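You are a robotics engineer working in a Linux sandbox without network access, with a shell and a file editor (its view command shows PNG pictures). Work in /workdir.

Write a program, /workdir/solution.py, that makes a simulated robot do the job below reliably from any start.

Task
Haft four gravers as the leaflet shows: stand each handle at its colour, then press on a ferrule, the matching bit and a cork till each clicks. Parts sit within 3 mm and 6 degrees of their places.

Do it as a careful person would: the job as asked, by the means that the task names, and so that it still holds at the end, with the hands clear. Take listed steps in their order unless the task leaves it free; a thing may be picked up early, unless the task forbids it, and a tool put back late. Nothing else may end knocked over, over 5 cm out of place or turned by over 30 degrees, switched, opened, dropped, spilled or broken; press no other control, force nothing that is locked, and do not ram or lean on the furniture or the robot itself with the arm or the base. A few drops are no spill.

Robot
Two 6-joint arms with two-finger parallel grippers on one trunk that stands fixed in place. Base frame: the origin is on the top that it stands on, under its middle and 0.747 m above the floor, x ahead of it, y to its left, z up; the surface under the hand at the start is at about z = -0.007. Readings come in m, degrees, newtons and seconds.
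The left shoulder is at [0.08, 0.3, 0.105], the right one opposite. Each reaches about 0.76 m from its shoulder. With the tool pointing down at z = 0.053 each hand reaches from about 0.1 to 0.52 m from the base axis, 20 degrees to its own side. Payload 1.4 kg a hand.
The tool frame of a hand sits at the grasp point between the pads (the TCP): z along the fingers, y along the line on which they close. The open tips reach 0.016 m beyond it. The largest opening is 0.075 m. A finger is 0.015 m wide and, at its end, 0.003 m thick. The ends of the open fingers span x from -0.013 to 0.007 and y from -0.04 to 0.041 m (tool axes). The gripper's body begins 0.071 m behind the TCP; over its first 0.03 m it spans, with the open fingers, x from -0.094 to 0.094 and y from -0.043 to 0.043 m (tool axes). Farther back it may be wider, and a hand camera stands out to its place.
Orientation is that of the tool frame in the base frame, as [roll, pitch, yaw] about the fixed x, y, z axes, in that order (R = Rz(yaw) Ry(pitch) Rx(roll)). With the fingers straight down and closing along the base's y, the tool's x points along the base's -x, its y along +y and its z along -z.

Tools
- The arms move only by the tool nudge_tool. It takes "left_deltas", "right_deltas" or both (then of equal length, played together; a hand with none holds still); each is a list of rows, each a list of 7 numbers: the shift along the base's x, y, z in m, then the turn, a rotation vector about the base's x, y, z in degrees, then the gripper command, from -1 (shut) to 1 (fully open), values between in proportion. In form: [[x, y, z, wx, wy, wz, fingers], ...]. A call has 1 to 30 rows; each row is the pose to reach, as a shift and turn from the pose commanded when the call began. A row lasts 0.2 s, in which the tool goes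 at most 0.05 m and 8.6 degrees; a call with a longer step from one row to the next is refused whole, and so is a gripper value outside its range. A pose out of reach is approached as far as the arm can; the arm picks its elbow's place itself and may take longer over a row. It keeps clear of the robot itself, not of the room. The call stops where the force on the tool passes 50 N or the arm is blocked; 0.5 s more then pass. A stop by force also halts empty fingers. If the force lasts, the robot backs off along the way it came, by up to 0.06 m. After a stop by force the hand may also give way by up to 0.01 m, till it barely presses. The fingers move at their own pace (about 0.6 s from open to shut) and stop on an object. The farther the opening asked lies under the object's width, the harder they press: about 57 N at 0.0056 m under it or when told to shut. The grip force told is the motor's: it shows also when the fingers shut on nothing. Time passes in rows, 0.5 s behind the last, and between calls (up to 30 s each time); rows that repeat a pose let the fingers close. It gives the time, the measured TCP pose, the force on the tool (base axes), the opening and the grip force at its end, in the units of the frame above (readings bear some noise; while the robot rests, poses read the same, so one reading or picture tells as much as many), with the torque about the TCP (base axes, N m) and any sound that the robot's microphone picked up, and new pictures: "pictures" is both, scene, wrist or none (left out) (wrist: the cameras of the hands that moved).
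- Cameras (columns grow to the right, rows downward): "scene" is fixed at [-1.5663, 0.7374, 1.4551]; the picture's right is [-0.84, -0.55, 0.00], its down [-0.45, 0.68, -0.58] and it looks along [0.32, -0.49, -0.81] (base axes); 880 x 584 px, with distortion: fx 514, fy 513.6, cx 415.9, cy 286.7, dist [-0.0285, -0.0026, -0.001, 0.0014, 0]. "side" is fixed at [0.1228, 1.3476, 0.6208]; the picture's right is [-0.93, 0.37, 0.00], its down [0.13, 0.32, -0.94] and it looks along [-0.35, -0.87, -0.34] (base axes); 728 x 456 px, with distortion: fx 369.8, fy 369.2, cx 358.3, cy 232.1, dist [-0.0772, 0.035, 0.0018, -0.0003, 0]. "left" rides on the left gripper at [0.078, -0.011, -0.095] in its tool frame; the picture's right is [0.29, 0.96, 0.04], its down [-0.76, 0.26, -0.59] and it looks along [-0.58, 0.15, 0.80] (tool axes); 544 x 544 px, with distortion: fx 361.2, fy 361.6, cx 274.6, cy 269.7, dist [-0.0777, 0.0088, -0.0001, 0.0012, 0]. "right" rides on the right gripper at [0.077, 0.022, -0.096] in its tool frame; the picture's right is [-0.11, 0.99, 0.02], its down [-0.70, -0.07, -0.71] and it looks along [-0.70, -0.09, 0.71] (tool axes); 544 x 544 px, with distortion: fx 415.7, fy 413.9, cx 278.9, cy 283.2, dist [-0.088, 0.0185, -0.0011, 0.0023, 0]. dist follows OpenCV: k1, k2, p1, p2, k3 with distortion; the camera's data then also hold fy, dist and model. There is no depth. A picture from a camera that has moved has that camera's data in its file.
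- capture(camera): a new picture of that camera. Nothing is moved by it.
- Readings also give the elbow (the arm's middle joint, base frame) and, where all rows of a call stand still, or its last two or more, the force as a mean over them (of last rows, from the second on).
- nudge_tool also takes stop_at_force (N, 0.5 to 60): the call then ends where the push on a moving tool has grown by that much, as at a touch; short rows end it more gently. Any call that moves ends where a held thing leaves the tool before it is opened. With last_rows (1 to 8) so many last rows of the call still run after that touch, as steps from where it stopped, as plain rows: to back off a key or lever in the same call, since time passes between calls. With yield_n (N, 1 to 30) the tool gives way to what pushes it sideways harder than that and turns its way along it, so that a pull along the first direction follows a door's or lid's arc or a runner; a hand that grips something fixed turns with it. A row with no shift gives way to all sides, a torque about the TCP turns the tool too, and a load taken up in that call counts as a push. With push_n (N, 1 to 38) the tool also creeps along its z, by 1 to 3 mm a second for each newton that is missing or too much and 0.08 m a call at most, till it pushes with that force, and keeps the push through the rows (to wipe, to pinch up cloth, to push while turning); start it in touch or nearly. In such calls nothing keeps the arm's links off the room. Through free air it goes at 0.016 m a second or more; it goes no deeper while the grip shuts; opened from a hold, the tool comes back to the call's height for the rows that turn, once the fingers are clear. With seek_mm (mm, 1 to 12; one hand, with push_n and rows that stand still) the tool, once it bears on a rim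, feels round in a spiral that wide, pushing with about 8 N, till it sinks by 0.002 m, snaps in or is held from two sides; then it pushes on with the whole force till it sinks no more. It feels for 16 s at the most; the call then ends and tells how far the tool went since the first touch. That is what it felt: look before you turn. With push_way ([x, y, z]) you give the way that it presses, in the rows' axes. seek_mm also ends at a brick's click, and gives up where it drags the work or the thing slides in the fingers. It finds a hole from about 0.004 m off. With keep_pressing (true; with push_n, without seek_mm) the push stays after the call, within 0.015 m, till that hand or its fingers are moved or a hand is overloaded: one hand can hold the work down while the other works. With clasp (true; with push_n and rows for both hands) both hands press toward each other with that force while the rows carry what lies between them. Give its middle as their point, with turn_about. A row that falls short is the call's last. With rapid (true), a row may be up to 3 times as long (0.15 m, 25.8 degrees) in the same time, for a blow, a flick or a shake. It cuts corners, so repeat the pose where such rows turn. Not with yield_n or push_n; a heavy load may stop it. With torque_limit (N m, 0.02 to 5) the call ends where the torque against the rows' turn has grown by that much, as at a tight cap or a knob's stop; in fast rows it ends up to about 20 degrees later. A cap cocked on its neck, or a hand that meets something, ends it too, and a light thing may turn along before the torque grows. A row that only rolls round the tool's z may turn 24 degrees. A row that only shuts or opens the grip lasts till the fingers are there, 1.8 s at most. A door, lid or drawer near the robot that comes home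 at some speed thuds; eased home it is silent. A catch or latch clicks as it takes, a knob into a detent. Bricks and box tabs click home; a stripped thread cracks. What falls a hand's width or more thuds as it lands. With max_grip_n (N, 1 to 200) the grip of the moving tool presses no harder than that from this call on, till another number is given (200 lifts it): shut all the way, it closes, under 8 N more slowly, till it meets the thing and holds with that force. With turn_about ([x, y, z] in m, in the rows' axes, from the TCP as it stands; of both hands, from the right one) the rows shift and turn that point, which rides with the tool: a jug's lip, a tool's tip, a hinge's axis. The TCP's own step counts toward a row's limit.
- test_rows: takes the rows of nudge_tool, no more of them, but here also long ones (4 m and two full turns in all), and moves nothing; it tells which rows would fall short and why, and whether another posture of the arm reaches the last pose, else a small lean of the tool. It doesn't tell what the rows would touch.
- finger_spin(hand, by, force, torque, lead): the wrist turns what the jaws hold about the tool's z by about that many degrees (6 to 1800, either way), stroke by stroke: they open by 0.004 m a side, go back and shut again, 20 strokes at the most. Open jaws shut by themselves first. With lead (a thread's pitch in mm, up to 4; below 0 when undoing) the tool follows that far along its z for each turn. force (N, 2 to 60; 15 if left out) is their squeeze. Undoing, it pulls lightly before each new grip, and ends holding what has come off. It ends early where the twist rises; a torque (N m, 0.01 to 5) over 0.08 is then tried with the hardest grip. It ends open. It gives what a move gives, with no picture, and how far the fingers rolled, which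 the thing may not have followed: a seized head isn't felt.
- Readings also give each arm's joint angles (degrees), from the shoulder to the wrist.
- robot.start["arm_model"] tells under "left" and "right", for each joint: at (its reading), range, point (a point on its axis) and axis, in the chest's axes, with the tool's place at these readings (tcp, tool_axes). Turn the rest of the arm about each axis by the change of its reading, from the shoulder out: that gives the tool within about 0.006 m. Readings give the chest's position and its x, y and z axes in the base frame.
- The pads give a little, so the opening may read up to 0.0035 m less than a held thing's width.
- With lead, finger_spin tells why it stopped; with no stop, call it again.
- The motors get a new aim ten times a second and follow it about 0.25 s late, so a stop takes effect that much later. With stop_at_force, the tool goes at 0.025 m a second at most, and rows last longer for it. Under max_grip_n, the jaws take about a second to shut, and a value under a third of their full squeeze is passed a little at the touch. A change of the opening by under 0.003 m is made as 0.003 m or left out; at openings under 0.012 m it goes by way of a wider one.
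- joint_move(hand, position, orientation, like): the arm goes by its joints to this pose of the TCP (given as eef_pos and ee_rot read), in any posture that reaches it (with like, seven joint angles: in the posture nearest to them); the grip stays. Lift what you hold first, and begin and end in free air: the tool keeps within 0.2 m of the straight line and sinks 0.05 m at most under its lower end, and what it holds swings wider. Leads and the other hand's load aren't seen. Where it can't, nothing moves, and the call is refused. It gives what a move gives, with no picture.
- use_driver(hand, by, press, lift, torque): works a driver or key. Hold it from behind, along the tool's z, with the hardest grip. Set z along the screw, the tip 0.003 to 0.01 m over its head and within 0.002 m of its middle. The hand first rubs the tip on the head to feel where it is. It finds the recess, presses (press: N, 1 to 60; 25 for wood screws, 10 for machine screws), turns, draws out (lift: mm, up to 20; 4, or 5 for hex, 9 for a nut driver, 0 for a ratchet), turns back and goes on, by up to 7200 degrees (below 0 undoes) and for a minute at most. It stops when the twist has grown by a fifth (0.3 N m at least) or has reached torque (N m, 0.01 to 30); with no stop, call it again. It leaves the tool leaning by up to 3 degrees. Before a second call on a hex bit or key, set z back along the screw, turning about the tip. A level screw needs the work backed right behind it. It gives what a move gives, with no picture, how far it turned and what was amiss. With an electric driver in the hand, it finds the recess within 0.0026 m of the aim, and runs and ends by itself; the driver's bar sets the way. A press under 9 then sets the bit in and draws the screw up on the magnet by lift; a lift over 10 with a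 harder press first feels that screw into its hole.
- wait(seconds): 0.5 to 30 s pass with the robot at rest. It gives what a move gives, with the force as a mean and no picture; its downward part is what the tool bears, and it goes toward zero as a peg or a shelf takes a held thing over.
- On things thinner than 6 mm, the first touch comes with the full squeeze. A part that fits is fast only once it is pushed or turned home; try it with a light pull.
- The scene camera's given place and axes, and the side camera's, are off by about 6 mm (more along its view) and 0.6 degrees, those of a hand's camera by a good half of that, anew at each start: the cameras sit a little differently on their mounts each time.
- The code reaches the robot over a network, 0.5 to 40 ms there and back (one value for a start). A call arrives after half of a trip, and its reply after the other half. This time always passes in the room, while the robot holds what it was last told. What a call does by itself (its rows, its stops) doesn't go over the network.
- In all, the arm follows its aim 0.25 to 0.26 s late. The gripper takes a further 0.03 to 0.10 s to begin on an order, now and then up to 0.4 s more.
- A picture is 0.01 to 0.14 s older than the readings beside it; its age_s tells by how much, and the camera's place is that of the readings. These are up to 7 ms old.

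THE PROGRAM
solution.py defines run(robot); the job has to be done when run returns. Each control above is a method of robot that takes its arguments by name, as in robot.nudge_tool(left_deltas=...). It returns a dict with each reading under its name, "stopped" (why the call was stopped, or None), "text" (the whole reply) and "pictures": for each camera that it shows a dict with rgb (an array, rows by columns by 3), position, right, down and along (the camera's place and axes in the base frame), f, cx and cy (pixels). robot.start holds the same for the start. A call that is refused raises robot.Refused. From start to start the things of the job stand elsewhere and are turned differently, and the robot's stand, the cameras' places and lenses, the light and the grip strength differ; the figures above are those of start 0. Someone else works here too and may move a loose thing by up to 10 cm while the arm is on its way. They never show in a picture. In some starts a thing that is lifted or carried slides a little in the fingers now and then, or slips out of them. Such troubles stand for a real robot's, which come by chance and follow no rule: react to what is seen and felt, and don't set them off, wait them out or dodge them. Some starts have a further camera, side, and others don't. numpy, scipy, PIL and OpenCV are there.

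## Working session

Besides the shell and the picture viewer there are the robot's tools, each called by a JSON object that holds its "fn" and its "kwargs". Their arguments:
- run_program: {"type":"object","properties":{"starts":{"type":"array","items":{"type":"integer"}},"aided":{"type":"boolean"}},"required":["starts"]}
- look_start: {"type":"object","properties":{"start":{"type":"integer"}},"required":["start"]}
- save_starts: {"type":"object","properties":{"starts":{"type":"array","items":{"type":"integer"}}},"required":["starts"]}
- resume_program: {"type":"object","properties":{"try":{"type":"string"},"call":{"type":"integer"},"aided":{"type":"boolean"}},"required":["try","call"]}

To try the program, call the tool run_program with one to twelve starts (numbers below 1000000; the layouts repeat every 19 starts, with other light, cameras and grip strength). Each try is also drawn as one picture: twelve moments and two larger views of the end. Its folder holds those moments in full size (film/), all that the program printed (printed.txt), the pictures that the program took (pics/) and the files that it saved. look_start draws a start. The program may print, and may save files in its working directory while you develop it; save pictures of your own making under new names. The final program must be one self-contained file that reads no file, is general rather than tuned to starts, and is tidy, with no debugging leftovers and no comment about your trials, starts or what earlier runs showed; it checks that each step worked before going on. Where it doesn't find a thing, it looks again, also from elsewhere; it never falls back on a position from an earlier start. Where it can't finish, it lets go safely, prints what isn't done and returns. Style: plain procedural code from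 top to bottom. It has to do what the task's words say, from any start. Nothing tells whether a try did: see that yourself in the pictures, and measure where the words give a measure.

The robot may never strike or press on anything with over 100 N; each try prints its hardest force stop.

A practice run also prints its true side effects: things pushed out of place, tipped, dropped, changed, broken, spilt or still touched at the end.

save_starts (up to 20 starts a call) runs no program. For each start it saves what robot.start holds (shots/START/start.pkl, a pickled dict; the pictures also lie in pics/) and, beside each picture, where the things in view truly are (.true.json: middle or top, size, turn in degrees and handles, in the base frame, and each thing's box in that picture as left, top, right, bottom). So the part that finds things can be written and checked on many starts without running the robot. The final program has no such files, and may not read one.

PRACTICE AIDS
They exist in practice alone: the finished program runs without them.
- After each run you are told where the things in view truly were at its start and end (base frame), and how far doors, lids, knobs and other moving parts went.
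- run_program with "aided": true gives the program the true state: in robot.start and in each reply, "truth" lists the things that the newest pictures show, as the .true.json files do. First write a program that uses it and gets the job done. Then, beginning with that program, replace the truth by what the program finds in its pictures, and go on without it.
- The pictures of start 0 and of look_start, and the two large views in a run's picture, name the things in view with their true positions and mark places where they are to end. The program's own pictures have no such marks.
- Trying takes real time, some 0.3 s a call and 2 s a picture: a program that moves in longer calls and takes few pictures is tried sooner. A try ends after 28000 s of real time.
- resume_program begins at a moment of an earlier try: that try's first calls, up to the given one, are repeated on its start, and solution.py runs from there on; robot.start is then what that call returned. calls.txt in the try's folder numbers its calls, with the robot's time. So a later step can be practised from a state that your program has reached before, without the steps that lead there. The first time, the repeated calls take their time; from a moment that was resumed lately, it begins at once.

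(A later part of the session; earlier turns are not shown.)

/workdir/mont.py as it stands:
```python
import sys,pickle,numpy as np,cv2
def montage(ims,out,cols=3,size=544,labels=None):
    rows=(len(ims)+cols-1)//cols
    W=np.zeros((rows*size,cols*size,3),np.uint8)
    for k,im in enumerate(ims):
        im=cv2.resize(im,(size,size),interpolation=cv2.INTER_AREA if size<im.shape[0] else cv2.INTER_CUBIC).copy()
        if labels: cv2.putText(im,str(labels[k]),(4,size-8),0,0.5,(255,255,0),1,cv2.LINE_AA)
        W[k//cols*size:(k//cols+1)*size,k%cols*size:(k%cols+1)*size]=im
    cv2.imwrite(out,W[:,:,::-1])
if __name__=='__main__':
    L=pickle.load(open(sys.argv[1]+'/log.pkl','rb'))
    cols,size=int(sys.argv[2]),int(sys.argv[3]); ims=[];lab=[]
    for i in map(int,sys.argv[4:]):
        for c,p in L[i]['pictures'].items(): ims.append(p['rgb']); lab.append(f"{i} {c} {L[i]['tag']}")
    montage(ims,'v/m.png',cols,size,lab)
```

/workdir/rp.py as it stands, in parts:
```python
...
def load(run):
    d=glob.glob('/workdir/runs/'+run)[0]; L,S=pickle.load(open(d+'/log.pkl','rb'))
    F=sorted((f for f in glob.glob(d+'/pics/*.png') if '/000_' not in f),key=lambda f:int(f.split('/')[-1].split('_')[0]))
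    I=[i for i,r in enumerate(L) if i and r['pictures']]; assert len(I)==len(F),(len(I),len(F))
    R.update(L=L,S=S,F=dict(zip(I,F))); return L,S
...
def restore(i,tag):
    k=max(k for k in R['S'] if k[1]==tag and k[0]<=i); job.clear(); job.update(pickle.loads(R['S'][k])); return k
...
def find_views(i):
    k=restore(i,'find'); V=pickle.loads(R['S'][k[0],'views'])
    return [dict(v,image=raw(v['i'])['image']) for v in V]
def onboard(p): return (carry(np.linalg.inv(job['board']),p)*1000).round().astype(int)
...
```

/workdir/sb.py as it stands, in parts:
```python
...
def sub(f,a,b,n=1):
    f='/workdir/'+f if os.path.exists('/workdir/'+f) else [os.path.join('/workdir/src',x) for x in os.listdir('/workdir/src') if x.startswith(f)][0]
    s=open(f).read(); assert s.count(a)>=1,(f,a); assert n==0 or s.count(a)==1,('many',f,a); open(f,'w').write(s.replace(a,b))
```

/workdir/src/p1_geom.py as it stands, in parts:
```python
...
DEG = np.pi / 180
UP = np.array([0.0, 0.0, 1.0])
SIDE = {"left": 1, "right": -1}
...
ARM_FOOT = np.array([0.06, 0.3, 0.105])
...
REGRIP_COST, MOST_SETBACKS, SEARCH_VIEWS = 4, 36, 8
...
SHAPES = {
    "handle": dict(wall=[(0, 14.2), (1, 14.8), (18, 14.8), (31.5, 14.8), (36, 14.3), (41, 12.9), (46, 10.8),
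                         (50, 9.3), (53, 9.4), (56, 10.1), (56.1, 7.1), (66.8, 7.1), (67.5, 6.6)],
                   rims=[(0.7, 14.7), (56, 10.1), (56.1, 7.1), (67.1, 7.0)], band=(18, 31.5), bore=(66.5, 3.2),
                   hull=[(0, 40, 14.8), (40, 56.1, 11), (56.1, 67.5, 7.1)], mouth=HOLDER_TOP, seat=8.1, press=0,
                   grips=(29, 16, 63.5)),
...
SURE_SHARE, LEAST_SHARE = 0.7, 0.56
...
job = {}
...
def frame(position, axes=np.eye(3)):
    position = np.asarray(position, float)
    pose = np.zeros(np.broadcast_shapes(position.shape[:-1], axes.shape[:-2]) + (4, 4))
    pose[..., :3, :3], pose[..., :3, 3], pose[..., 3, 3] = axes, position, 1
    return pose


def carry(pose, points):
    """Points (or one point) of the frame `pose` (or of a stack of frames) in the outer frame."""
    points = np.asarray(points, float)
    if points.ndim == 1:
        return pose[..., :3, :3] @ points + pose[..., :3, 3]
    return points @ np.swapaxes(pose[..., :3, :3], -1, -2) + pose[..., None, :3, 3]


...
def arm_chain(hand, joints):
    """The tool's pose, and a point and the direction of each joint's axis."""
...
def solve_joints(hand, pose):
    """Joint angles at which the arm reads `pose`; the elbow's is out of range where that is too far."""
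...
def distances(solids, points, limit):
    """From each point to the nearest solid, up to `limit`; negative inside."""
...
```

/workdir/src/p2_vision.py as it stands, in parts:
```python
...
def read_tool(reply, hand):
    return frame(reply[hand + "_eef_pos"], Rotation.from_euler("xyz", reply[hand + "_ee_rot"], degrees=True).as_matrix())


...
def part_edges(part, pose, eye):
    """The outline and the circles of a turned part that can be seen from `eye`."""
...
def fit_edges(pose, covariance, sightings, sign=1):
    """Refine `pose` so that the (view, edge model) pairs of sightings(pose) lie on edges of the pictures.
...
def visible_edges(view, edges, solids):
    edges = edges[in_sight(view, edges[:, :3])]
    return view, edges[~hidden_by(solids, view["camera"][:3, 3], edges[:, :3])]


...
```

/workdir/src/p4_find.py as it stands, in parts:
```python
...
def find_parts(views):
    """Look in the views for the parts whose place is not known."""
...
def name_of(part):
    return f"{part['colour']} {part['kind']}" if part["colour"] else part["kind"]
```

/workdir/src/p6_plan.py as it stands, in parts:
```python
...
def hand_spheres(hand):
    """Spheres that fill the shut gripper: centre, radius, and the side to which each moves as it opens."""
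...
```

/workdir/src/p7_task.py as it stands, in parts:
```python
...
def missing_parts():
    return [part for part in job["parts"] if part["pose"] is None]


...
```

```bash
cd /workdir && cat src/p6_plan.py; cat mk.sh; cat dev.py
```

```text
# ---------------------------------------------------------------- keeping clear

def hand_spheres(hand):
    """Spheres that fill the shut gripper: centre, radius, and the side to which each moves as it opens."""
    rows = []
    for z in np.array([14.7, 10, 4, -3, -11, -21, -33, -46, -56]) * MM:
        radius = np.interp(z, FINGER_Z, FINGER_THICK) / 2
        back, front = np.interp(z, FINGER_Z, FINGER_BACK) + radius, FINGER_FRONT - radius
        for x in np.linspace(back, front, 2 + int((front - back) / (5 * MM + radius))):
            rows += [(x, side * radius, z, radius, side) for side in (1, -1)]
    rows += [(x, y, -0.078, 0.018, 0) for x in np.linspace(-0.08, -0.009, 4) for y in (-0.027, 0, 0.027)]
    rows += [(-WRIST_TO_TCP[0], 0, z, 0.032, 0) for z in (-0.11, -0.145, -0.18)]
    lens = carry(job[hand]["mount"], -0.01 * UP)
    rows += [(*point, 0.012, 0) for point in np.linspace((-0.01, 0, -0.125), lens, 6)[:-1]]
    return np.array(rows + [(*lens, 0.02, 0)])


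def arm_spheres(hand, tools, openings):
    """Centres of the spheres that fill the hand and its arm, their radii, and the room each should have."""
    spheres = hand_spheres(hand)
    local = spheres[:, :3] + np.multiply.outer(openings, spheres[:, 4:] * [0, 0.5, 0])
    _, points, directions = arm_chain(hand, joints_for(hand, tools))
    elbow, bend, wrist = np.moveaxis(points[..., 2:5, :], -2, 0)
    links = ([elbow + share * (bend - elbow) for share in np.linspace(0, 1, 7)] + [(bend + wrist) / 2]
             + [wrist + out * SIDE[hand] * directions[..., 4, :] for out in (0.035, 0.07)])
    radii = np.r_[spheres[:, 3], np.full(len(links), 0.036)]
    margins = np.r_[np.minimum(3 * MM + 0.13 * (FINGER_Z[-1] - spheres[:, 2]), 15 * MM), np.full(len(links), 25 * MM)]
    return np.concatenate([carry(tools, local), np.stack(links, -2)], -2), radii, margins


def obstacles(hand, *left_out):
    other = OTHER[hand]
    centres, radii, _ = arm_spheres(other, tool_pose(other), job[other]["width"])
    idle = [(frame(centre), (radius + 0.02) * UP, radius + 0.02) for centre, radius in zip(centres, radii) if not 2 * MM < radius < 15 * MM]
    return fixed_solids() + other_solids(job[hand]["held"], *left_out) + idle + [(frame(UP), (1 - HEADROOM) * UP, 2)]


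def clearance(hand, tools, solids):
    """How far the arm and what it holds stay from the solids at each of these poses, up to TRAVEL_ROOM."""
    arm = job[hand]
    centres, radii, margins = arm_spheres(hand, tools, np.full(len(tools), max(arm["width"], arm["opening"])))
    radii = radii + 0.3 * margins
    if arm["held"]:
        load = carry(arm["hold"], wall_points(arm["held"]["kind"])[::3])
        centres, radii = np.concatenate([centres, carry(tools, load)], 1), np.r_[radii, np.zeros(len(load))]
    return np.minimum((distances(solids, centres, TRAVEL_ROOM + radii.max()) - radii).min(1), TRAVEL_ROOM)


def route(hand, goal):
    """Legs of a short and roomy way to the joint readings `goal`: each leg's end and its least clearance."""
    ends, solids = np.array([job[hand]["joints"], goal]), obstacles(hand)
    lift, back = (values[:, None] for values in combinations([0.03, 0.06, 0.1, 0.15], [0, 0.05]))
    tools = true_tool(hand, ends)
    random = np.random.default_rng(0)
    stops = [joints_for(hand, shifted(tool, lift * UP - back * tool[:3, 2])) for tool in tools]
    stops.append(ends[0] + random.uniform(-0.1, 1.1, (24, 6)) * (ends[1] - ends[0]) - random.random((24, 6)) * [0, 0.6, 0.3, 0.3, 0, 0])
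    stops = np.vstack([ends, np.clip(np.vstack(stops), JOINT_LOW + 3 * DEG, JOINT_HIGH - 3 * DEG)])
    costs = np.linalg.norm((stops[:, None] - stops) * JOINT_LEVER, axis=2) + 0.03
    least, rooms = min(5 * MM, clearance(hand, tools, solids).min() - 1.5 * MM), {}
    while True:
        totals, onward = dijkstra(costs, indices=1, return_predecessors=True)
        if np.isinf(totals[0]):
            return []
        legs = [(0, onward[0])]
        while legs[-1][1] != 1:
            legs.append((legs[-1][1], onward[legs[-1][1]]))
        if all(leg in rooms for leg in legs):
            return [(stops[leg[1]], rooms[leg]) for leg in legs]
        for a, b in [leg for leg in legs if leg not in rooms]:
            room = clearance(hand, true_tool(hand, np.linspace(stops[a], stops[b], int(costs[a, b] / 0.01))), solids)
            rooms[a, b] = rooms[b, a] = room.min()
            costs[a, b] = costs[b, a] = costs[a, b] * (1 + 40 * np.mean((1 - room / TRAVEL_ROOM) ** 2)) if room.min() > least else np.inf


def travel(hand, goal):
    """Go round all that is in the way to the joint readings `goal`."""
    path = [job[hand]["joints"]]
    for end, room in route(hand, goal):
        path += list(paced(hand, [path[-1], end], np.interp(room, [5 * MM, 20 * MM], [15 * MM, 36 * MM])))
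    return len(path) > 1 and follow(hand, path[1:])


def is_parked(hand):
    return np.abs(job[hand]["joints"] - PARKED).max() < 5 * DEG


def take_turn(hand):
    """Send the other arm out of the way."""
    return is_parked(OTHER[hand]) or travel(OTHER[hand], PARKED)


def rise(hand, height):
    """Draw the fingers off what lies between them by this much, or by as much as the arm can."""
    tool = tool_pose(hand)
    poses = shifted(tool, np.linspace(1, 0.1, 10)[:, None] * height * way_out(tool))
    return any(reach(hand, pose, 14 * MM) for pose in poses[joint_room(joints_for(hand, poses)) > 1.5 * DEG][:1])


# ---------------------------------------------------------------- choosing how to hold a part
# A hold is the part's pose in the tool frame. A stance is the tool's pose for a hold at some place.

def way_out(tools):
    """The direction nearest to straight up in which the pads can slide."""
    return unit(UP - tools[..., 2:3, 1] * tools[..., :3, 1])


def grip_on(kind, hold):
    """The width between the fingers, and the length along which the pads bear on the part."""
    if abs(hold[1, 2]) > 0.7:
        return length_of(kind), 8 * MM
    heights, radii = np.array(SHAPES[kind]["wall"], float).T
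    along = np.arange(0.25, heights[-1], 0.5)
    radii = np.interp(along, heights, radii) * job["mm"]
    x, _, z = point_on(kind, hold, along[:, None]).T
    outside = np.max([z - FINGER_Z[-1], x - FINGER_FRONT, np.interp(z, FINGER_Z, FINGER_BACK) - x], 0)
    widest = radii[outside < 2.5 * MM].max(initial=0)
    return 2 * widest, 0.5 * job["mm"] * ((outside < 0) & (x > -7 * MM) & (z > -16 * MM) & (radii > widest - 0.3 * MM)).sum()


def holds_for(kind):
    """The sound holds on a kind of part. A ferrule's ends are alike, so it needs fewer."""
    slants = np.arange(-84, 90, 12) if kind == "ferrule" else np.arange(-168, 181, 12)
    holds = [frame(point - point_on(kind, frame(0 * UP, axes.T), height), axes.T)
             for axes in tool_axes(0, slants * DEG) for height in SHAPES[kind]["grips"] for point in PAD_POINTS]
    if not SHAPES[kind]["band"]:
        holds += [frame(PAD_POINTS[0], axes_along([0, side, 0])) for side in (1, -1)]
    return np.array([hold for hold in holds if grip_on(kind, hold)[1] > 4.5 * MM])


def grip_costs(kind, holds):
    return np.array([8 * MM / max(grip_on(kind, hold)[1], 2 * MM) for hold in holds]) ** 2


def hover_height(kind, holds, tools):
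    """How far the tool has to rise for the fingertips to be well over the part."""
    poses = tools @ holds
    top = poses[..., 2, 3] + np.abs(poses[..., 2, 2]) * length_of(kind) / 2
    return np.maximum(top - carry(tools, FINGER_TIP)[..., 2] + 16 * MM, 36 * MM)


def pressing_costs(hand, kind, joints, tools, foot):
    """What makes a stance bad for fitting a part: a wrist that gives, a poor aim, no board in sight."""
    slopes = jacobian(hand, joints, foot)[:, :3]
    give = -0.7 * SHAPES[kind]["press"] * slopes[:, 2] / JOINT_STIFFNESS
    steering = np.linalg.svd(unit(np.swapaxes(slopes[:, :, [1, 3, 4]], 1, 2)), compute_uv=False)[:, -1]
    gaze = np.arccos(-(tools @ job[hand]["mount"])[:, 2, 2])
    return (np.where((joint_room(joints + give) > 0) & (np.abs(tools[:, 2, 1]) < 0.5), 0, np.inf) + (give ** 2).sum(1) / (14 * DEG) ** 2
            + (0.3 / steering) ** 2 + np.clip((gaze - 60 * DEG) / (20 * DEG), 0, 2))


def crowding(hand, tools, openings, solids):
    """The cost of how near the fingertips and the rest of the arm come to the solids; endless if too near."""
    centres, radii, margins = arm_spheres(hand, tools, openings)
    lack = margins + radii - distances(solids, centres, (radii + margins).max())
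    tight, tips = np.maximum(lack / margins, 0), margins < 4 * MM
    costs = 2 * tight[:, tips].max(1) ** 2 + 5 * tight[:, ~tips].max(1) ** 2 + np.maximum(lack[:, tips].max(1) / (8 * MM) + 0.5, 0) ** 2
    return np.where(tight.max(1) < 0.72, costs, np.inf)


def stances(hand, kind, pose, holds, solids, fitting=False):
    """For each hold, the cost, the tool's pose and the opening of the best stance with the part at `pose`."""
    spins = turn(np.arange(24)[:, None] * 15 * DEG * UP)
    if kind == "ferrule":
        spins = np.vstack([spins, spins * [1, -1, -1]])
    tools = frame(pose[:3, 3], axes_along(pose[:3, 2]) @ spins) @ np.linalg.inv(holds)[:, None]
    hovers = shifted(tools, (0.04 if fitting else hover_height(kind, holds[:, None], tools)[..., None]) * way_out(tools))
    joints = joints_for(hand, tools)
    room = np.minimum(joint_room(joints), joint_room(joints_for(hand, hovers)))
    good = (room > 2.5 * DEG) & (tools[..., 2, 2] < 0.3) & (np.abs(tools[..., 2, 1]) < 0.75)
    costs = np.full(good.shape, np.inf)
    openings = np.zeros(good.shape) + [[grip_on(kind, hold)[0]] for hold in holds]
    costs[good] = crowding(hand, tools[good], openings[good], solids)
    good = np.isfinite(costs)
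    opened = np.array([np.maximum(costs[good], crowding(hand, tools[good], openings[good] + spare, solids)) + 0.8 * number
                       for number, spare in enumerate(SPARE_OPENINGS)])
    openings[good] += np.array(SPARE_OPENINGS)[opened.argmin(0)]
    eyes = carry(hovers[good], job[hand]["mount"][:3, 3])
    costs[good] = (np.maximum(opened.min(0), crowding(hand, hovers[good], openings[good], solids))
                   + 1.5 * np.maximum(1 - room[good] / (15 * DEG), 0) ** 2
                   + 2 * hidden_by(solids, eyes, pose[:3, 3] + 15 * MM * fitting * UP)
                   + 4 * tools[good, 2, 1] ** 2 + 0.12 * ((joints[good] - PARKED)[:, [0, 4, 5]] ** 2).sum(1))
    if fitting:
        costs[good] += pressing_costs(hand, kind, joints[good], tools[good], point_on(kind, pose, 0))
    for failed in job["failures"]:
        costs += 1.5 * (np.linalg.norm((tools - failed) * [1, 1, 1, 15], axis=(2, 3)) < 0.7)
    best = np.arange(len(holds)), costs.argmin(1)
    return costs[best], tools[best], openings[best]


def level_of(kind):
    return list(SHAPES).index(kind)


def sockets_for(part):
    """The sockets whose gravers still lack a part like this."""
    return [index for index, stack in enumerate(job["stacks"])
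            if len(stack) <= level_of(part["kind"]) and part["colour"] in (None, job["sockets"][index])]


def later_obstacles(hand, part, level):
    """The obstacles as they will stand when so many kinds of parts are fitted."""
    earlier = list(SHAPES)[:level]
    seated = [solid for kind in earlier for index in range(4) for solid in part_solids(kind, seat_pose(kind, index))]
    return obstacles(hand, part, *[other for other in job["parts"] if other["kind"] in earlier]) + seated


def seating_costs(part, holds):
    """For each hand and hold, the cost of fitting the part to a graver."""
    kind, costs = part["kind"], {}
    for hand in SIDE:
        solids = later_obstacles(hand, part, level_of(kind))
        each = [stances(hand, kind, seat_pose(kind, index), holds, solids, True)[0] for index in sockets_for(part)]
        costs[hand] = grip_costs(kind, holds) + np.min(each, 0)
    return costs


def cheapest_pick(part, pose, holds, onward, level=0):
    """The best way to pick the part up from `pose`, given what each hand's holds cost from there on."""
    plans = [dict(cost=np.inf)]
    for hand, later in onward.items():
        usable = np.isfinite(later)
        if usable.any():
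            costs, tools, openings = stances(hand, part["kind"], pose, holds[usable], later_obstacles(hand, part, level))
            costs = costs + later[usable]
            plans.append(dict(cost=costs.min(), hand=hand, part=part, tool=tools[costs.argmin()], opening=openings[costs.argmin()]))
    return min(plans, key=lambda plan: plan["cost"])


def standing_on(kind, spot, axis):
    axes = axes_along(axis)
    return frame(spot - (wall_points(kind) @ axes[2]).min() * UP, axes)


def rests_for(part):
    """Poses in which to let go of the part over free felt, each with the cost of going on from where it settles."""
    kind, holds = part["kind"], holds_for(part["kind"])
    seating = seating_costs(part, holds)
    x, y = combinations(np.linspace(-72, 72, 7), np.linspace(-150, 200, 15))
    spots = carry(job["board"], np.c_[x, y, 0 * x] * job["mm"])
    room = distances(fixed_solids()[2:] + other_solids(part), spots + 8 * MM * UP, 0.06) - 0.08 * np.abs(x + 30) * MM
    elevations = [0, 25, -25, 90] + {"ferrule": [58], "cork": [-90]}.get(kind, [])
    rests = []
    for region in (y < -60, np.abs(y) <= 60, y > 60):
        spot, onward = spots[region][room[region].argmax()], {}
        for elevation, azimuth in zip(*combinations(elevations, np.arange(8) * 45 * DEG)):
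            if abs(elevation) < 90 or azimuth == 0:
                level = np.array([np.cos(azimuth), np.sin(azimuth), 0])
                axis = np.cos(elevation * DEG) * level + np.sin(elevation * DEG) * UP
                settled = tuple(level if abs(elevation) < 45 else np.sign(elevation) * UP)
                if settled not in onward:
                    onward[settled] = cheapest_pick(part, standing_on(kind, spot, settled), holds, seating, level_of(kind))["cost"]
                risk = 3 * np.linalg.norm(axis - settled) + 6 * (kind == "bit" and elevation == 90)
                rests.append((standing_on(kind, spot + MM * UP, axis), REGRIP_COST + risk + min(onward[settled], 4 * REGRIP_COST)))
    return rests


def plan_regrip(part):
    """How to pick the part up so as to put it down where it can be held better."""
    kind, holds, rests = part["kind"], holds_for(part["kind"]), rests_for(part)
    onward = {}
    for hand in SIDE:
        solids = obstacles(hand, part)
        usable = np.isfinite(stances(hand, kind, part["pose"], holds, solids)[0])
        onward[hand] = np.where(usable, grip_costs(kind, holds), np.inf)
        if usable.any():
            onward[hand][usable] += np.min([stances(hand, kind, pose, holds[usable], solids)[0] + cost for pose, cost in rests], 0)
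    return cheapest_pick(part, part["pose"], holds, onward)


def bare_pick_cost(part, level=0):
    holds = holds_for(part["kind"])
    return cheapest_pick(part, part["pose"], holds, dict.fromkeys(SIDE, grip_costs(part["kind"], holds)), level)["cost"]


def plan_ahead(kind):
    """How to move a part out of a place that will be hard to get at once this kind is fitted, if there is one."""
    for part in loose_parts():
        if level_of(part["kind"]) > level_of(kind) and part["foreseen"] != kind and kind != "ferrule":
            part["foreseen"], bearable = kind, bare_pick_cost(part) + 3
            if all(bare_pick_cost(part, level) > bearable for level in (level_of(kind) + 1, level_of(part["kind"]))):
                plan = plan_regrip(part)
                if np.isfinite(plan["cost"]):
                    return plan
    return None


def choose_pick(parts):
    """Which of these parts of one kind is easiest to fit next, and how to pick it up."""
    holds = holds_for(parts[0]["kind"])
    seating = {name: seating_costs(part, holds) for name, part in {name_of(part): part for part in parts}.items()}
    plans = [cheapest_pick(part, part["pose"], holds, seating[name_of(part)]) for part in parts]
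    if min(plan["cost"] for plan in plans) > 2 * REGRIP_COST:
        plans.append(plan_regrip(min(parts, key=bare_pick_cost)))
    for other in sorted(loose_parts(), key=lambda other: np.linalg.norm(other["pose"][:2, 3] - parts[0]["pose"][:2, 3]))[1:3]:
        if np.isinf(min(plan["cost"] for plan in plans)):
            plans.append(plan_regrip(other))
    return min(plans, key=lambda plan: plan["cost"])


def choose_goal(hand, may_fit):
    """Where the held part is to go: the socket (None for a rest on the felt), the stance, and the opening to let go."""
    part, holds, solids = job[hand]["held"], job[hand]["hold"][None], obstacles(hand)
    goals = []
    for index in sockets_for(part) if may_fit else []:
        if len(job["stacks"][index]) == level_of(part["kind"]):
            costs, tools, openings = stances(hand, part["kind"], seat_pose(part["kind"], index), holds, solids, True)
            goals.append(dict(cost=costs[0], index=index, tool=tools[0], opening=openings[0]))
    if not any(goal["cost"] < 1.5 * REGRIP_COST for goal in goals):
        for pose, onward in rests_for(part):
            costs, tools, openings = stances(hand, part["kind"], pose, holds, solids)
            goals.append(dict(cost=costs[0] + onward, index=None, tool=tools[0], opening=openings[0]))
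    return min(reversed(goals), key=lambda goal: goal["cost"])
cd /workdir; if [ "$1" = final ]; then cat src/p*.py > solution.py; else cat src/p*.py dev.py > solution.py; fi; python -m pyflakes solution.py 2>/dev/null | grep -v "redefinition of unused '_'" ; python -c "import ast;ast.parse(open('solution.py').read())"; wc -l solution.py

# ---- dev only
import pickle,time,traceback
np.set_printoptions(precision=1,suppress=True,linewidth=220)
LOG=[]; SNAP={}; FITS=[]
def say(*a): print(len(LOG)-1,*a,file=open('say.txt','a'))
def slim(r):
    d=dict(r); d['pictures']={c:{k:v for k,v in p.items() if k!='rgb'} for c,p in r['pictures'].items()}; return d
class Spy:
    def __init__(s,r): s.r=r; s.start=r.start; s.Refused=r.Refused; LOG.append(slim(r.start))
    def nudge_tool(s,**k):
        r=s.r.nudge_tool(**k); d=slim(r); d['args']=k; d['before']={h:{n:np.copy(job[h][n]) for n in('aim','joints','bias','lag','way')} for h in SIDE}; LOG.append(d)
        x=[l for l in r['text'].split('\n') if not l.startswith(('left_','right_','chest','time_s','left joints','right joints','truth'))]
        if x: say('   !!',[l[:110] for l in x])
        return r
def snap(tag):
    J={k:v for k,v in job.items() if k not in('robot','reply')}
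    for h in SIDE: J[h]={k:v for k,v in job[h].items() if k!='view'}
    SNAP[len(LOG)-1,tag]=pickle.dumps(J)
def wrap(name):
    def deco(f):
        old=globals()[name]; globals()[name]=lambda *a,**k: f(old,*a,**k)
    return deco
def onboard(p): return (carry(np.linalg.inv(job['board']),p)*1000).round().astype(int)
def desc(tool,hold):
    z=tool[:3,2]; return 'phi %.0f z(%.0f,%.0f) y%.1f'%(np.arctan2(-hold[0,2],-hold[2,2])/DEG,np.arctan2(z[1],z[0])/DEG,np.arccos(-z[2])/DEG,hold[1,2])
def tw(a,b): t=twist_between(a,b); return np.r_[t[:3]*1000,t[3:]/DEG]
@wrap('fit_part')
def _(old,part,pose,cov,views):
    f=old(part,pose,cov,views); FITS.append((part,pose,f)); del FITS[:-40]
    import sys; c=sys._getframe(2).f_code.co_name
    if c in('pick_up','sight_mouth','find_on_gravers'): say('   fit',c,name_of(part),f['found'],f['sought'],tw(pose,f['pose']))
    if c=='look' and f['sought']>45 and f['share']<.4: say('   weak',name_of(part),onboard(pose[:3,3]),f['found'],f['sought'])
    return f
FIX=[]
@wrap('fix_on')
def _(old,view,name,*a):
    f=old(view,name,*a); FIX.append('%s %d/%d'%(name[0],f['found'],f['sought'])); return f
@wrap('look')
def _(old,h):
    snap('look'); FIX.clear(); H=job['holder']; v=old(h); say('  look',h[0],*FIX,'res',tw(tool_pose(h),v['tool'])[:3],'H',tw(H,job['holder'])[[0,1,5]],'' if job['holder_known'] else 'HOLDER LOST'); return v
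@wrap('measure_hold')
def _(old,h,v):
    b=job[h]['hold']; FITS.clear(); old(h,v); say('   hold',['%d/%d'%(f['found'],f['sought']) for _,_,f in FITS[::2]],tw(b,job[h]['hold']),'%.1f'%job[h]['held']['hole'] if job[h]['held']['kind']=='cork' else '')
@wrap('lose')
def _(old,p): say('LOSE',name_of(p),onboard(p['pose'][:3,3])); old(p)
@wrap('calibrate')
def _(old,V):
    ok=old(V); say('calibrated',ok,job['board'][:3,3]*1000,'%.1f'%(job['mm']*483000),''.join('01'[v['located']] for v in V),job['sockets'],tw(job['board'],job['holder'])[[0,1,5]],onboard(job['leaflet'][:3,3]) if ok else ''); return ok
@wrap('find_parts')
def _(old,V):
    M=missing_parts(); t=time.process_time(); snap('find'); SNAP[len(LOG)-1,'views']=pickle.dumps([{k:x for k,x in v.items() if k!='image'} for v in V]); old(V)
    for p in M:
        if p['pose'] is not None: say('  found',name_of(p),onboard(p['pose'][:3,3]),(p['pose'][:3,3]*1000).round(),p['pose'][:3,2],'%.1f'%p['hole'] if p['kind']=='cork' else '')
    say(' find',len(V),'views %.0fs'%(time.process_time()-t),'missing',[name_of(p) for p in missing_parts()])
@wrap('photograph')
def _(old,h): v=old(h); v['i']=len(LOG)-1; return v
@wrap('search')
def _(old,*a): say('SEARCH',[name_of(p) for p in missing_parts()],job['holder_known']); return old(*a)
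@wrap('plan_ahead')
def _(old,k):
    snap('plan'); job['t0']=time.process_time(); p=old(k)
    if p: say('EARLY')
    return p
@wrap('choose_pick')
def _(old,P):
    p=old(P)
    if np.isinf(p['cost']): say('NO PLAN',[(name_of(q),onboard(q['pose'][:3,3])) for q in P])
    return p
@wrap('pick_up')
def _(old,plan):
    p=plan['part']; h=plan['hand']; hold=np.linalg.inv(plan['tool'])@p['pose']
    say('PICK',name_of(p),onboard(p['pose'][:3,3]),h,'cost %.1f'%plan['cost'],desc(plan['tool'],hold),np.array(grip_on(p['kind'],hold))*1000,'t',job['reply']['time_s'],'plan %.0fs'%(time.process_time()-job['t0']))
    ok=old(plan); say(' picked' if ok else ' PICK FAILED',job[h]['width'],tw(hold,job[h]['hold']) if ok else ''); return ok
@wrap('choose_goal')
def _(old,h,m):
    snap('goal'); g=old(h,m); say(' goal',g['index'],'cost %.1f'%g['cost'],desc(g['tool'],job[h]['hold'])); return g
@wrap('route')
def _(old,h,q):
    r=old(h,q)
    if not r or min(x for _,x in r)<.005: snap('route'); say('  route' if r else '  NO ROUTE',h[0],[int(x*1000) for _,x in r],(q/DEG).tolist() if not r else '')
    return r
@wrap('reach')
def _(old,h,*a):
    ok=old(h,*a)
    if not ok: say('  REACH FAILED',job[h]['joints']/DEG)
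    return ok
TR=[]
def note(h,tag):
    if TR and job[h]['held']:
        d=(carry(tool_pose(h),point_on(job[h]['held']['kind'],job[h]['hold'],0))-TR[0])*1000; TR.append('%s:(%.1f %.1f %.1f|%.0f)'%(tag,*d,job['reply'][h+'_ft_force'][2]))
@wrap('trim')
def _(old,h,*a): r=old(h,*a); note(h,'trim'); return r
@wrap('push')
def _(old,h,pt,f,*a):
    if len(TR)==2: note(h,'low')
    r=old(h,pt,f,*a); note(h,'%.0f%s'%(f,'*'*('heard' in job['reply']))); return r
@wrap('press_home')
def _(old,h,m):
    TR[:]=[m]; tilt=(tool_pose(h)@job[h]['hold'])[:2,2]/DEG; r=old(h,m); say(' HOME' if r else ' JAM','tilt',tilt,*TR[1:]); TR.clear(); return r
@wrap('run')
def _(old,robot):
    try: old(Spy(robot))
    except Exception: print(traceback.format_exc()); say('CRASH',traceback.format_exc())
    finally:
        snap('end'); say('END',LOG[-1]['time_s'],[len(s) for s in job['stacks']],'cpu %.0f'%time.process_time()); pickle.dump((LOG,SNAP),open('log.pkl','wb'))
```

```bash
cd /workdir && cat rp.py sb.py js.py st.py sh.sh m3.py; grep -n "would meet" runs/010_*/say.txt
```

```text
import lib
from lib import *
R={}
def load(run):
    d=glob.glob('/workdir/runs/'+run)[0]; L,S=pickle.load(open(d+'/log.pkl','rb'))
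    F=sorted((f for f in glob.glob(d+'/pics/*.png') if '/000_' not in f),key=lambda f:int(f.split('/')[-1].split('_')[0]))
    I=[i for i,r in enumerate(L) if i and r['pictures']]; assert len(I)==len(F),(len(I),len(F))
    R.update(L=L,S=S,F=dict(zip(I,F))); return L,S
def img(i): return np.ascontiguousarray(cv2.imread(R['F'][i])[:,:,::-1])
def restore(i,tag):
    k=max(k for k in R['S'] if k[1]==tag and k[0]<=i); job.clear(); job.update(pickle.loads(R['S'][k])); return k
def raw(i):
    r=R['L'][i]; h=list(r['pictures'])[0]; r=dict(r,pictures={h:dict(r['pictures'][h],rgb=img(i))})
    v=make_view(r,h); v['image']*=job[h]['gain']; q=solve_joints(h,read_tool(r,h)); b=r['before'][h]
    return dict(v,joints=q,way=np.clip(b['way']+(q-b['joints'])/(.15*DEG),-1,1),i=i)
def before_look(i):
    restore(i-1,'look'); v=raw(i); job[v['hand']].update(joints=v['joints'],way=v['way'],width=v['width'],view=v); return v
def relook(i):
    v=before_look(i); lib.photograph=lambda h:v; return look(v['hand'])
def find_views(i):
    k=restore(i,'find'); V=pickle.loads(R['S'][k[0],'views'])
    return [dict(v,image=raw(v['i'])['image']) for v in V]
def onboard(p): return (carry(np.linalg.inv(job['board']),p)*1000).round().astype(int)
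def tw(a,b): t=twist_between(a,b); return np.r_[t[:3]*1000,t[3:]/DEG]
def ov(v,pts,box=None,z=1): return overlay(dict(v,image=np.clip(v['image'],0,255)),pts,box,z)
def pedges(p,v,pose=None): return visible_edges(v,part_edges(p,p['pose'] if pose is None else pose,v['camera'][:3,3]),fixed_solids()[1:]+other_solids(p))[1][:,:3]
import os
def sub(f,a,b,n=1):
    f='/workdir/'+f if os.path.exists('/workdir/'+f) else [os.path.join('/workdir/src',x) for x in os.listdir('/workdir/src') if x.startswith(f)][0]
    s=open(f).read(); assert s.count(a)>=1,(f,a); assert n==0 or s.count(a)==1,('many',f,a); open(f,'w').write(s.replace(a,b))
import sys,glob,re,collections
D=collections.defaultdict(list)
for run in sys.argv[1:]:
  for d in sorted(glob.glob('/workdir/runs/%s_*'%run)):
    kind=None;cur=None
    for l in open(d+'/say.txt'):
        m=re.search(r' PICK (?:\w+ )?(handle|ferrule|bit|cork).*(left|right)',l)
        if m: kind=m[1];hand=m[2][0]
        m=re.search(r'^(\d+)  goal (\d) cost (\S+) phi (\S+)',l)
        if m: cur=[d.split('start')[-1]+'@'+m[1]+hand,0,False]; D[kind,round(int(m[4])/12)*12].append(cur)
        if ' JAM ' in l: cur[1]+=1
        if ' HOME ' in l: cur[2]=True
for k in sorted(D): print(k,'n',len(D[k]),'home',sum(c[2] for c in D[k]),'jams',sum(c[1] for c in D[k]),' '.join('%s:%d%s'%(c[0],c[1],'' if c[2] else 'X') for c in D[k] if c[1]>1 or not c[2]))
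import sys,glob,re
for d in sorted(glob.glob('/workdir/runs/%s_*'%sys.argv[1]),key=lambda d:int(d.split('start')[-1])):
    try: T=open(d+'/say.txt').read()
    except: print(d,'no log'); continue
    c=lambda k:T.count(k); end=[l for l in T.split('\n') if ' END ' in l]
    jam={}; kind=''
    for l in T.split('\n'):
        m=re.search(r' PICK (?:\w+ )?(handle|ferrule|bit|cork)',l)
        if m: kind=m[1][0]
        if ' JAM ' in l: jam[kind]=jam.get(kind,0)+1
    print(d.split('start')[-1].rjust(6),end[0] if end else '-',' '.join('%s:%d'%(n,c(k)) for n,k in (('CRASH','CRASH'),('pickfail','PICK FAILED'),('lose','LOSE'),('down','goal None'),('early','EARLY'),('thud','thud'),('slip','left the tool'),('stop','stopped in'),('oor','out of reach'),('noroute','NO ROUTE'),('noplan','NO PLAN'),('reachf','REACH FAILED'),('hlost','HOLDER LOST')) if c(k)),'jam',jam)
# sh.sh RUN lo hi [exclude regex] [width]
awk -v a=$2 -v b=$3 '$1>=a && $1<=b' /workdir/runs/$1/say.txt | grep -v "${4:-zzzz}" | grep -v "heard: snap" | cut -c1-${5:-170}
from rp import *
load(sys.argv[1]); cols,size=int(sys.argv[2]),int(sys.argv[3]); ims=[];lab=[]; crop=None
for a in sys.argv[4:]:
    if ',' in a: crop=list(map(int,a.split(','))); continue
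    lo,hi=(map(int,a.split('-')) if '-' in a else (int(a),int(a)))
    for i in range(lo,hi+1):
        if i in R['F']:
            im=img(i)
            if crop: im=im[crop[1]:crop[1]+crop[2],crop[0]:crop[0]+crop[2]]
            ims.append(im); lab.append(i)
montage(ims,'v/m.png',cols,size,lab)
runs/010_start3/say.txt:244:458    !! ["right hand out of reach, approached as far as the arm can: row 4 (row 4: the arm would meet the robot's body; "]
```

```bash
cd /workdir && cat lib.py | head -40; sh sh.sh 010_start3 445 475 zzz 200; python - <<'E'
from rp import *
L,S=load('010_start3')
print(L[458]['text'][:900])
for i in range(454,460):
    print(i,L[i]['right_joint angles'],L[i]['right_eef_pos'],L[i]['right_ee_rot'],L[i]['right_elbow'])
E
```

```text
import glob,pickle,sys,time
for _f in sorted(glob.glob('/workdir/src/p*.py')): exec(compile(open(_f).read(),_f,'exec'))
from mont import montage
np.set_printoptions(precision=2,suppress=True,linewidth=200)
def given_cam(r,h):
    p=r['pictures'][h]; return frame(p['position'],Rotation.from_matrix(np.c_[p['right'],p['down'],p['along']]).as_matrix())
def overlay(view,pts,box=None,z=1,col=(0,255,255),im=None):
    u=project(view,pts)
    if box is None: x0=y0=0; w=view['image'].shape[0]
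    elif box=='auto':
        lo,hi=np.clip(u.min(0),0,543),np.clip(u.max(0),0,543); w=int(max(hi-lo)*1.3+10); x0,y0=((lo+hi)/2-w/2).astype(int); z=400/w
    else: x0,y0,w=box
    im=cv2.warpAffine(view['image'].astype(np.uint8),np.array([[z,0,-x0*z],[0,z,-y0*z]],float),(int(w*z),int(w*z)),flags=cv2.INTER_CUBIC)
    for p in u: cv2.circle(im,tuple(np.round((p-[x0,y0])*z*8).astype(int)),8,col,-1,cv2.LINE_AA,3)
    return im

import json
def truth_of(start):
    T=[]
    for f in sorted(glob.glob(f'/workdir/shots/{start}/pics/*.true.json')):
        for t in json.load(open(f))['things']:
            if not any(t['name']==u['name'] and t['centre']==u['centre'] for u in T): T.append(t)
    return T
def load_old(run,last=99):
    L=pickle.load(open(f'/workdir/runs/{run}/log.pkl','rb'))
    job.clear(); job.update(mm=MM,sockets=[None]*4,holder_known=False,stacks=[[],[],[],[]],parts=[])
    V=[]
    for i,r in enumerate(L[:last]):
        if i==0 or not r['pictures']: continue
        h=list(r['pictures'])[0]; v=make_view(r,h); v['i']=i
        v['joints']=solve_joints(h,read_tool(r,h)); v['way']=np.clip((v['joints']-solve_joints(h,read_tool(L[i-1],h)))/(.3*DEG),-1,1); V.append(v)
    for h in SIDE:
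        m0=np.linalg.inv(read_tool(L[0],h))@given_cam(L[0],h); job[h]=dict(mount=m0,errors=np.zeros((6,6)),gain=np.ones(3))
    return L,V
def truth_parts(T):
    P=[]
    for t in T:
        kind={'handle':'handle','ferrule':'ferrule','bit':'bit','guard':'cork'}.get(t['name'].split()[-1])
        if not kind: continue
        P.append(dict(kind=kind,colour=t['name'].split()[0] if kind in('handle','bit') else None,pose=frame(t['centre']),tilt=t['tilt'],yaw=t['yaw']))
450  HOME tilt [0.3 0.1] trim:(0.5 0.1 4.2|-0) low:(0.1 -0.5 -3.5|-1) 1:(0.1 0.0 -5.8|3) 1:(-0.1 -0.3 -8.6|2) 2:(-0.0 -0.3 -12.0|4) 3:(-0.2 -0.1 -13.2|5) 6:(-0.2 -0.2 -14.0|7) 10*:(-0.3 -0.6 -18.6|8) 
453   look r b 112/113 h 19/19 res [-0.1 -0.1 -0.1] H [-0. -0.  0.] 
453 PICK yellow bit [-102 -182   47] right cost 1.1 phi 12 z(-16,12) y-0.0 [ 8.6 19.1] t 752.2 plan 0s
455   look r b 140/149 h 28/28 res [ 0.2 -0.1  0.1] H [0. 0. 0.] 
455    fit pick_up yellow bit 156 193 [ 0.2 -4.5  0.   0.3 -0.2 -0. ]
455  PICK FAILED 0.0204 
455 PICK yellow bit [-102 -186   47] right cost 1.3 phi 12 z(16,12) y-0.0 [ 8.5 12.2] t 757.8 plan 0s
457   look r b 127/136 h 55/56 res [ 0.2  0.5 -0. ] H [ 0.4 -0.1 -0. ] 
457    fit pick_up yellow bit 77 94 [-0.3 -0.6 -0.  -0.2 -0.1  0. ]
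458    !! ["right hand out of reach, approached as far as the arm can: row 4 (row 4: the arm would meet the robot's body; "]
458   REACH FAILED [ 17.2 -40.3 130.   76.7  87.8  -3.2]
460 LOSE yellow bit [-103 -187   47]
460  PICK FAILED 0.0204 
460 SEARCH ['yellow bit'] True
462   look r b 157/164 h 23/23 res [-0.3 -0.1  0.2] H [ 0.   0.1 -0. ] 
465   look r b 226/249 h 19/19 res [-0.1  0.2  0.3] H [0. 0. 0.] 
465   found yellow bit [-101 -187   45] [ 159. -271.   56.] [-0. -0.  1.] 
465  find 2 views 0s missing []
465 PICK yellow bit [-101 -187   45] right cost 1.4 phi 12 z(-43,12) y0.0 [ 8.6 19.1] t 782.0 plan 0s
467   look r b 128/139 h 0/0 res [0.1 0.1 0.1] H [0. 0. 0.] 
467    fit pick_up yellow bit 157 192 [-0.2  0.4  0.1  0.3  0.6  0.1]
472    hold ['108/147', '101/148'] [-0.1 -0.3 -0.   2.3 -0.1 -0.4] 
472   look r b 127/135 h 0/0 res [0.2 0.1 0.1] H [0. 0. 0.] 
472  picked 0.0077 [-0.4  0.1 -0.4 -0.1 -1.1  0. ]
472  goal 3 cost 0.5 phi 11 z(29,11) y-0.0
474    hold ['113/147', '114/147'] [ 0.  -0.1  0.  -0.  -0.1  0. ] 
474   look r b 105/114 h 41/42 res [ 0.2 -0.1  0.1] H [-0.3  0.3  0.1] 
474    fit sight_mouth yellow handle 116 137 [-0.4  0.1 -0.   0.  -0.1 -0. ]
time_s: 763.6
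left_eef_pos: [0.2608, 0.3727, 0.1623]
left_ee_rot: [-179.8, 9.9, -160.0]
left_ft_force: [0.1, -0.3, -0.4]
left_moment: [0.02, 0.0, 0.0]
left_width: 0.0304
left_grasp_force: 0.0
left_joint angles: [-20.1, -11.5, 0.0, 105.5, 76.2, 89.8, -0.1]
left_elbow: [0.029, 0.2891, 0.364]
right_eef_pos: [0.1615, -0.2645, 0.1235]
right_ee_rot: [178.6, 13.6, -159.5]
right_ft_force: [-0.3, 0.9, 0.4]
right_moment: [-0.04, 0.04, 0.01]
right_width: 0.0204
right_grasp_force: 0.0
right_joint angles: [17.2, -40.2, 0.0, 130.1, 76.7, 87.9, -3.2]
right_elbow: [-0.0839, -0.3449, 0.3072]
right hand out of reach, approached as far as the arm can: row 4 (row 4: the arm would meet the robot's body; short by 0.01 m and 0.0 degrees)
right joints allow a turn about the tool's z of: [130.0, -130.0]
chest position: [-0.0, -0.0, 0.105]
chest axes: [[1.0, 0.0, 0.0], [0.0, 1.0, 0.0], [0.0, 0.0, 1.0]]
454 [17.5, -37.9, 0.0, 125.8, 80.1, 93.7, 26.6] [0.1646, -0.2576, 0.1384] [177.8, 12.4, 170.3] [-0.0761, -0.3431, 0.3129]
455 [17.5, -37.9, 0.0, 125.8, 80.1, 93.7, 26.6] [0.1646, -0.2576, 0.1384] [177.8, 12.4, 170.3] [-0.0761, -0.3431, 0.3129]
456 [17.7, -38.8, 0.0, 126.2, 79.2, 87.8, -2.8] [0.1627, -0.2626, 0.1376] [178.5, 13.4, -159.4] [-0.0781, -0.3439, 0.3109]
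457 [17.7, -38.8, 0.0, 126.2, 79.2, 87.8, -2.8] [0.1627, -0.2626, 0.1376] [178.5, 13.4, -159.4] [-0.0781, -0.3439, 0.3109]
458 [17.2, -40.2, 0.0, 130.1, 76.7, 87.9, -3.2] [0.1615, -0.2645, 0.1235] [178.6, 13.6, -159.5] [-0.0839, -0.3449, 0.3072]
459 [17.2, -40.2, 0.0, 130.1, 76.7, 87.9, -3.2] [0.1615, -0.2645, 0.1235] [178.6, 13.6, -159.5] [-0.0839, -0.3449, 0.3072]
```

```bash
cd /workdir && cat > t1.py <<'E'
from rp import *
rows=[]
for d in sorted(glob.glob('runs/010_*'))+glob.glob('runs/009_*'):
    L,S=load(d.split('/')[-1]); restore(10**6,'end')
    for i,r in enumerate(L):
        if i==0: continue
        h='left' if 'left_deltas' in r['args'] else 'right'
        T=read_tool(r,h); q=solve_joints(h,T)
        foot=ARM_FOOT*[1,SIDE[h],1]
        _,P,_=arm_chain(h,q)
        cam=carry(T,job[h]['mount'][:3,3]); b=carry(T,[0.094,0,-0.085]); b2=carry(T,[-0.094,0,-0.085])
        rz=lambda p:(np.linalg.norm((p-foot)[:2])*1000,p[2]*1000)
        sp=hand_spheres(h); c=carry(T,sp[:,:3]); dd=(distances([(frame(foot*[1,1,0]),0.14*UP,0.05)],c,1)-sp[:,3]).min()
        rows.append((dd*1000,d[-2:],i,h[0],*rz(T[:3,3]),*rz(cam),*rz(P[4]),*(q/DEG),'meet' in r['text']))
rows.sort()
seen=set()
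for r in rows[:400]:
    k=(r[1],r[2]//4)
    if k in seen and not r[-1]: continue
    seen.add(k)
    if len(seen)>22 and not r[-1]: continue
    print('%.0f'%r[0],*r[1:4],np.round(r[4:10]),np.round(r[10:16]),r[-1])
E
python t1.py
```

```text
18 t3 427 r [188.  62.  95. 139. 193. 234.] [ 10. -20. 135.  53.  89.   4.] False
19 t3 429 r [189.  62.  96. 138. 194. 234.] [ 10. -20. 135.  52.  89.   4.] False
23 t6 433 r [166.  79.  87. 163. 183. 250.] [  7. -22. 132.  61.  88.   7.] False
24 t3 468 r [113.  87. 121. 167. 113. 258.] [ 13. -40. 138.  73.  97.  52.] False
24 t6 436 r [166.  73.  90. 160. 190. 243.] [  7. -20. 132.  61.  88.   7.] False
30 t0 157 l [129.  31.  98. 102. 134. 203.] [ 40. -33. 148.  55.  99.  40.] False
31 t2 105 l [170.  50. 104. 127. 182. 221.] [ 35. -21. 138.  53.  93.  21.] False
31 t0 155 l [130.  32.  99. 103. 135. 204.] [ 40. -33. 148.  55.  99.  40.] False
31 t0 160 l [130.  72.  98. 143. 135. 244.] [ 40. -35. 140.  65.  99.  40.] False
31 t4 33 l [201.  47. 108. 132. 223. 217.] [ 27. -10. 131.  52.  90.  -1.] False
32 t3 63 l [205.  52. 110. 139. 228. 222.] [ 56.  -9. 129.  54.  88. -16.] False
33 t2 109 l [171.  44. 107. 124. 187. 215.] [ 35. -19. 138.  53.  94.  21.] False
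34 t3 64 l [208.  52. 111. 137. 229. 222.] [ 56.  -9. 129.  53.  88. -16.] False
34 t4 36 l [202.  42. 111. 129. 228. 212.] [ 27.  -9. 131.  51.  90.  -1.] False
38 t3 433 r [186.  95.  97. 176. 199. 266.] [ 10. -19. 126.  62.  89.   4.] False
38 t8 86 l [204.  40. 115. 117. 217. 212.] [ 47. -12. 134.  48.  90.   4.] False
39 t3 619 l [197. 152. 196. 283. 116. 243.] [-16. -40. 142.  69.  48.  95.] False
40 t2 82 l [212.  50. 117. 127. 224. 221.] [ 27. -11. 131.  49.  89.  -1.] False
41 t3 120 l [233.  44. 120. 108. 222. 215.] [ 44. -13. 135.  41.  85. -12.] False
41 t8 88 l [209.  43. 118. 117. 218. 215.] [ 46. -13. 134.  47.  89.   4.] False
41 t2 85 l [211.  44. 118. 123. 227. 215.] [ 27. -10. 131.  49.  89.  -1.] False
43 t3 124 l [233.  39. 121. 105. 226. 211.] [ 44. -12. 135.  40.  85. -12.] False
44 t3 458 r [108. 124.  17. 199. 111. 295.] [ 17. -40. 130.  77.  88.  -3.] True
```

```bash
cd /workdir && grep -n "SEARCH\|found\| find \|LOSE" runs/010_start4/say.txt | sed -n 15,80p | cut -c1-150 | awk 'NR<8 || NR>45'
```

```text
16:30   found cork [  75 -271   -3] [ 314. -225.    5.] [-0.9 -0.5  0. ] 0.3
17:30   found cork [ 139 -154   -3] [ 402. -124.    5.] [ 1.  -0.2  0. ] 2.4
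18:30  find 12 views 16s missing []
19:30 SEARCH [] True
55:96 LOSE red bit [  30 -206   47]
61:108 SEARCH ['red bit'] True
64:113   found red bit [  30 -251    1] [ 275. -195.   10.] [-0.2 -0.9 -0.2] 
308:491 SEARCH ['red bit'] True
311:495  find 2 views 3s missing ['red bit']
314:497  find 3 views 6s missing ['red bit']
317:499  find 4 views 8s missing ['red bit']
320:501  find 5 views 12s missing ['red bit']
323:504  find 6 views 21s missing ['red bit']
326:506  find 7 views 15s missing ['red bit']
329:508  find 8 views 14s missing ['red bit']
331:508 SEARCH ['red bit'] True
334:512  find 2 views 5s missing ['red bit']
337:514  find 3 views 8s missing ['red bit']
340:516  find 4 views 14s missing ['red bit']
343:518  find 5 views 18s missing ['red bit']
346:520  find 6 views 11s missing ['red bit']
349:522  find 7 views 11s missing ['red bit']
352:524  find 8 views 12s missing ['red bit']
354:524 SEARCH ['red bit'] True
357:528   found red bit [ -77 -125    6] [197. -49.  14.] [-0.7  0.7 -0. ] 
358:528  find 2 views 3s missing []
438:678 LOSE cork [ -69 -121    9]
439:679 SEARCH ['cork'] True
```

```bash
cd /workdir && cat > e1.py <<'E'
from sb import sub
sub('p1','''# "press" is the most force it gets, and "grips" are the heights at which it may be held.''','''# "press" is the most force it gets, "grips" are the heights at which it may be held, and "sharp" is
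# how well its edges show.''')
sub('p1','grips=(29, 16, 63.5)),','grips=(29, 16, 63.5), sharp=1),')
sub('p1','grips=(5.5, 7.5, 9)),','grips=(5.5, 7.5, 9), sharp=0.95),')
sub('p1','grips=(58, 67, 30)),','grips=(58, 67, 30), sharp=0.85),')
sub('p1','grips=(12, 17, 7)),','grips=(12, 17, 7), sharp=1),')
sub('p1','(foot, 0.14 * UP, 0.05)','(foot, 0.21 * UP, 0.05)')
sub('p2','''    return fit_edges(pose, covariance, lambda at: [
        visible_edges(view, part_edges(part, at, view["camera"][:3, 3]), solids) for view in views])
''','''    fit = fit_edges(pose, covariance, lambda at: [
        visible_edges(view, part_edges(part, at, view["camera"][:3, 3]), solids) for view in views])
    return dict(fit, share=fit["share"] / SHAPES[part["kind"]]["sharp"])
''')
sub('p4','((1, SURE_SHARE), (3, LEAST_SHARE)):','((1, SURE_SHARE), (3, LEAST_SHARE - leniency)):')
sub('p4','''def find_parts(views):
    """Look in the views for the parts whose place is not known."""''','''def find_parts(views, leniency=0.0):
    """Look in the views for the parts whose place is not known."""''')
sub('p7','''    for _ in range(SEARCH_VIEWS):
''','''    for leniency in np.linspace(0, 0.08, SEARCH_VIEWS):
''')
sub('p7','''                find_parts(views)
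                find_on''','''                find_parts(views, leniency)
                find_on''')
E
python e1.py; cat > t2.py <<'E'
from rp import *
load('010_start4')
old=lib.examine
def ex(*a):
    f=old(*a); print('   ex',onboard(a[1]),'%.2f'%f['share'],f['found'], (onboard(f['pose'][:3,3]),f['pose'][:3,2]) if f['found'] else ''); return f
lib.examine=ex
for i in (495,497,499,504,512,514,518):
    V=find_views(i); print(i,len(V)); find_parts(V); print('  missing',[name_of(p) for p in missing_parts()])
E
python t2.py
```

```text
495 2
   ex [ -65 -130   -8] 0.32 98 (array([ -68, -129,   45]), array([-0.02, -0.02,  1.  ]))
   ex [ -65 -130   -8] 0.54 190 (array([ -75, -122,    6]), array([-0.63,  0.77, -0.04]))
  missing ['red bit']
497 3
   ex [ -65 -130   -8] 0.27 118 (array([ -66, -130,   46]), array([-0.01, -0.04,  1.  ]))
   ex [ -82 -147   -8] 0.00 0 
   ex [ -65 -130   -8] 0.59 311 (array([ -76, -123,    6]), array([-0.69,  0.72, -0.03]))
  missing []
499 4
   ex [ -82 -147   -8] 0.00 0 
   ex [ -62 -135   -8] 0.24 137 (array([ -62, -135,   45]), array([0.01, 0.01, 1.  ]))
   ex [ -69 -124   -8] 0.25 147 (array([ -70, -126,   44]), array([ 0.  , -0.01,  1.  ]))
   ex [ -63 -130   -8] 0.61 390 (array([ -77, -125,    6]), array([-0.66,  0.75, -0.02]))
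  missing []
504 6
   ex [ -82 -147   -8] 0.14 114 (array([ -79, -145,   47]), array([-0.02, -0.  ,  1.  ]))
   ex [ -68 -129   -8] 0.24 184 (array([ -66, -131,   46]), array([-0.01, -0.03,  1.  ]))
   ex [ -67 -156   -8] 0.21 170 (array([ -67, -150,   46]), array([ 0.01, -0.  ,  1.  ]))
   ex [ -59 -145   -8] 0.23 176 (array([ -54, -145,   46]), array([-0.01,  0.  ,  1.  ]))
   ex [ -65 -130   -8] 0.62 480 (array([ -77, -125,    6]), array([-0.66,  0.75, -0.02]))
  missing []
512 2
   ex [ -58 -126   -8] 0.00 0 
   ex [ -72 -132   -8] 0.00 0 
   ex [ -65 -130   -8] 0.59 208 (array([ -75, -122,    7]), array([-0.63,  0.78,  0.01]))
  missing []
514 3
   ex [ -58 -126   -8] 0.00 0 
   ex [ -61 -140   -8] 0.00 0 
   ex [ -72 -132   -8] 0.22 102 (array([ -70, -131,   45]), array([-0.03, -0.04,  1.  ]))
   ex [ -65 -130   -8] 0.57 302 (array([ -76, -124,    5]), array([-0.72,  0.68, -0.1 ]))
  missing []
518 5
   ex [ -58 -126   -8] 0.18 145 (array([ -61, -129,   44]), array([ 0.01, -0.02,  1.  ]))
   ex [ -78 -143   -8] 0.20 157 (array([ -72, -141,   45]), array([-0.  , -0.02,  1.  ]))
   ex [ -61 -140   -8] 0.18 144 (array([ -59, -139,   46]), array([0.  , 0.01, 1.  ]))
   ex [ -65 -130   -8] 0.58 510 (array([ -76, -124,    7]), array([-0.73,  0.68, -0.03]))
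  missing []
```

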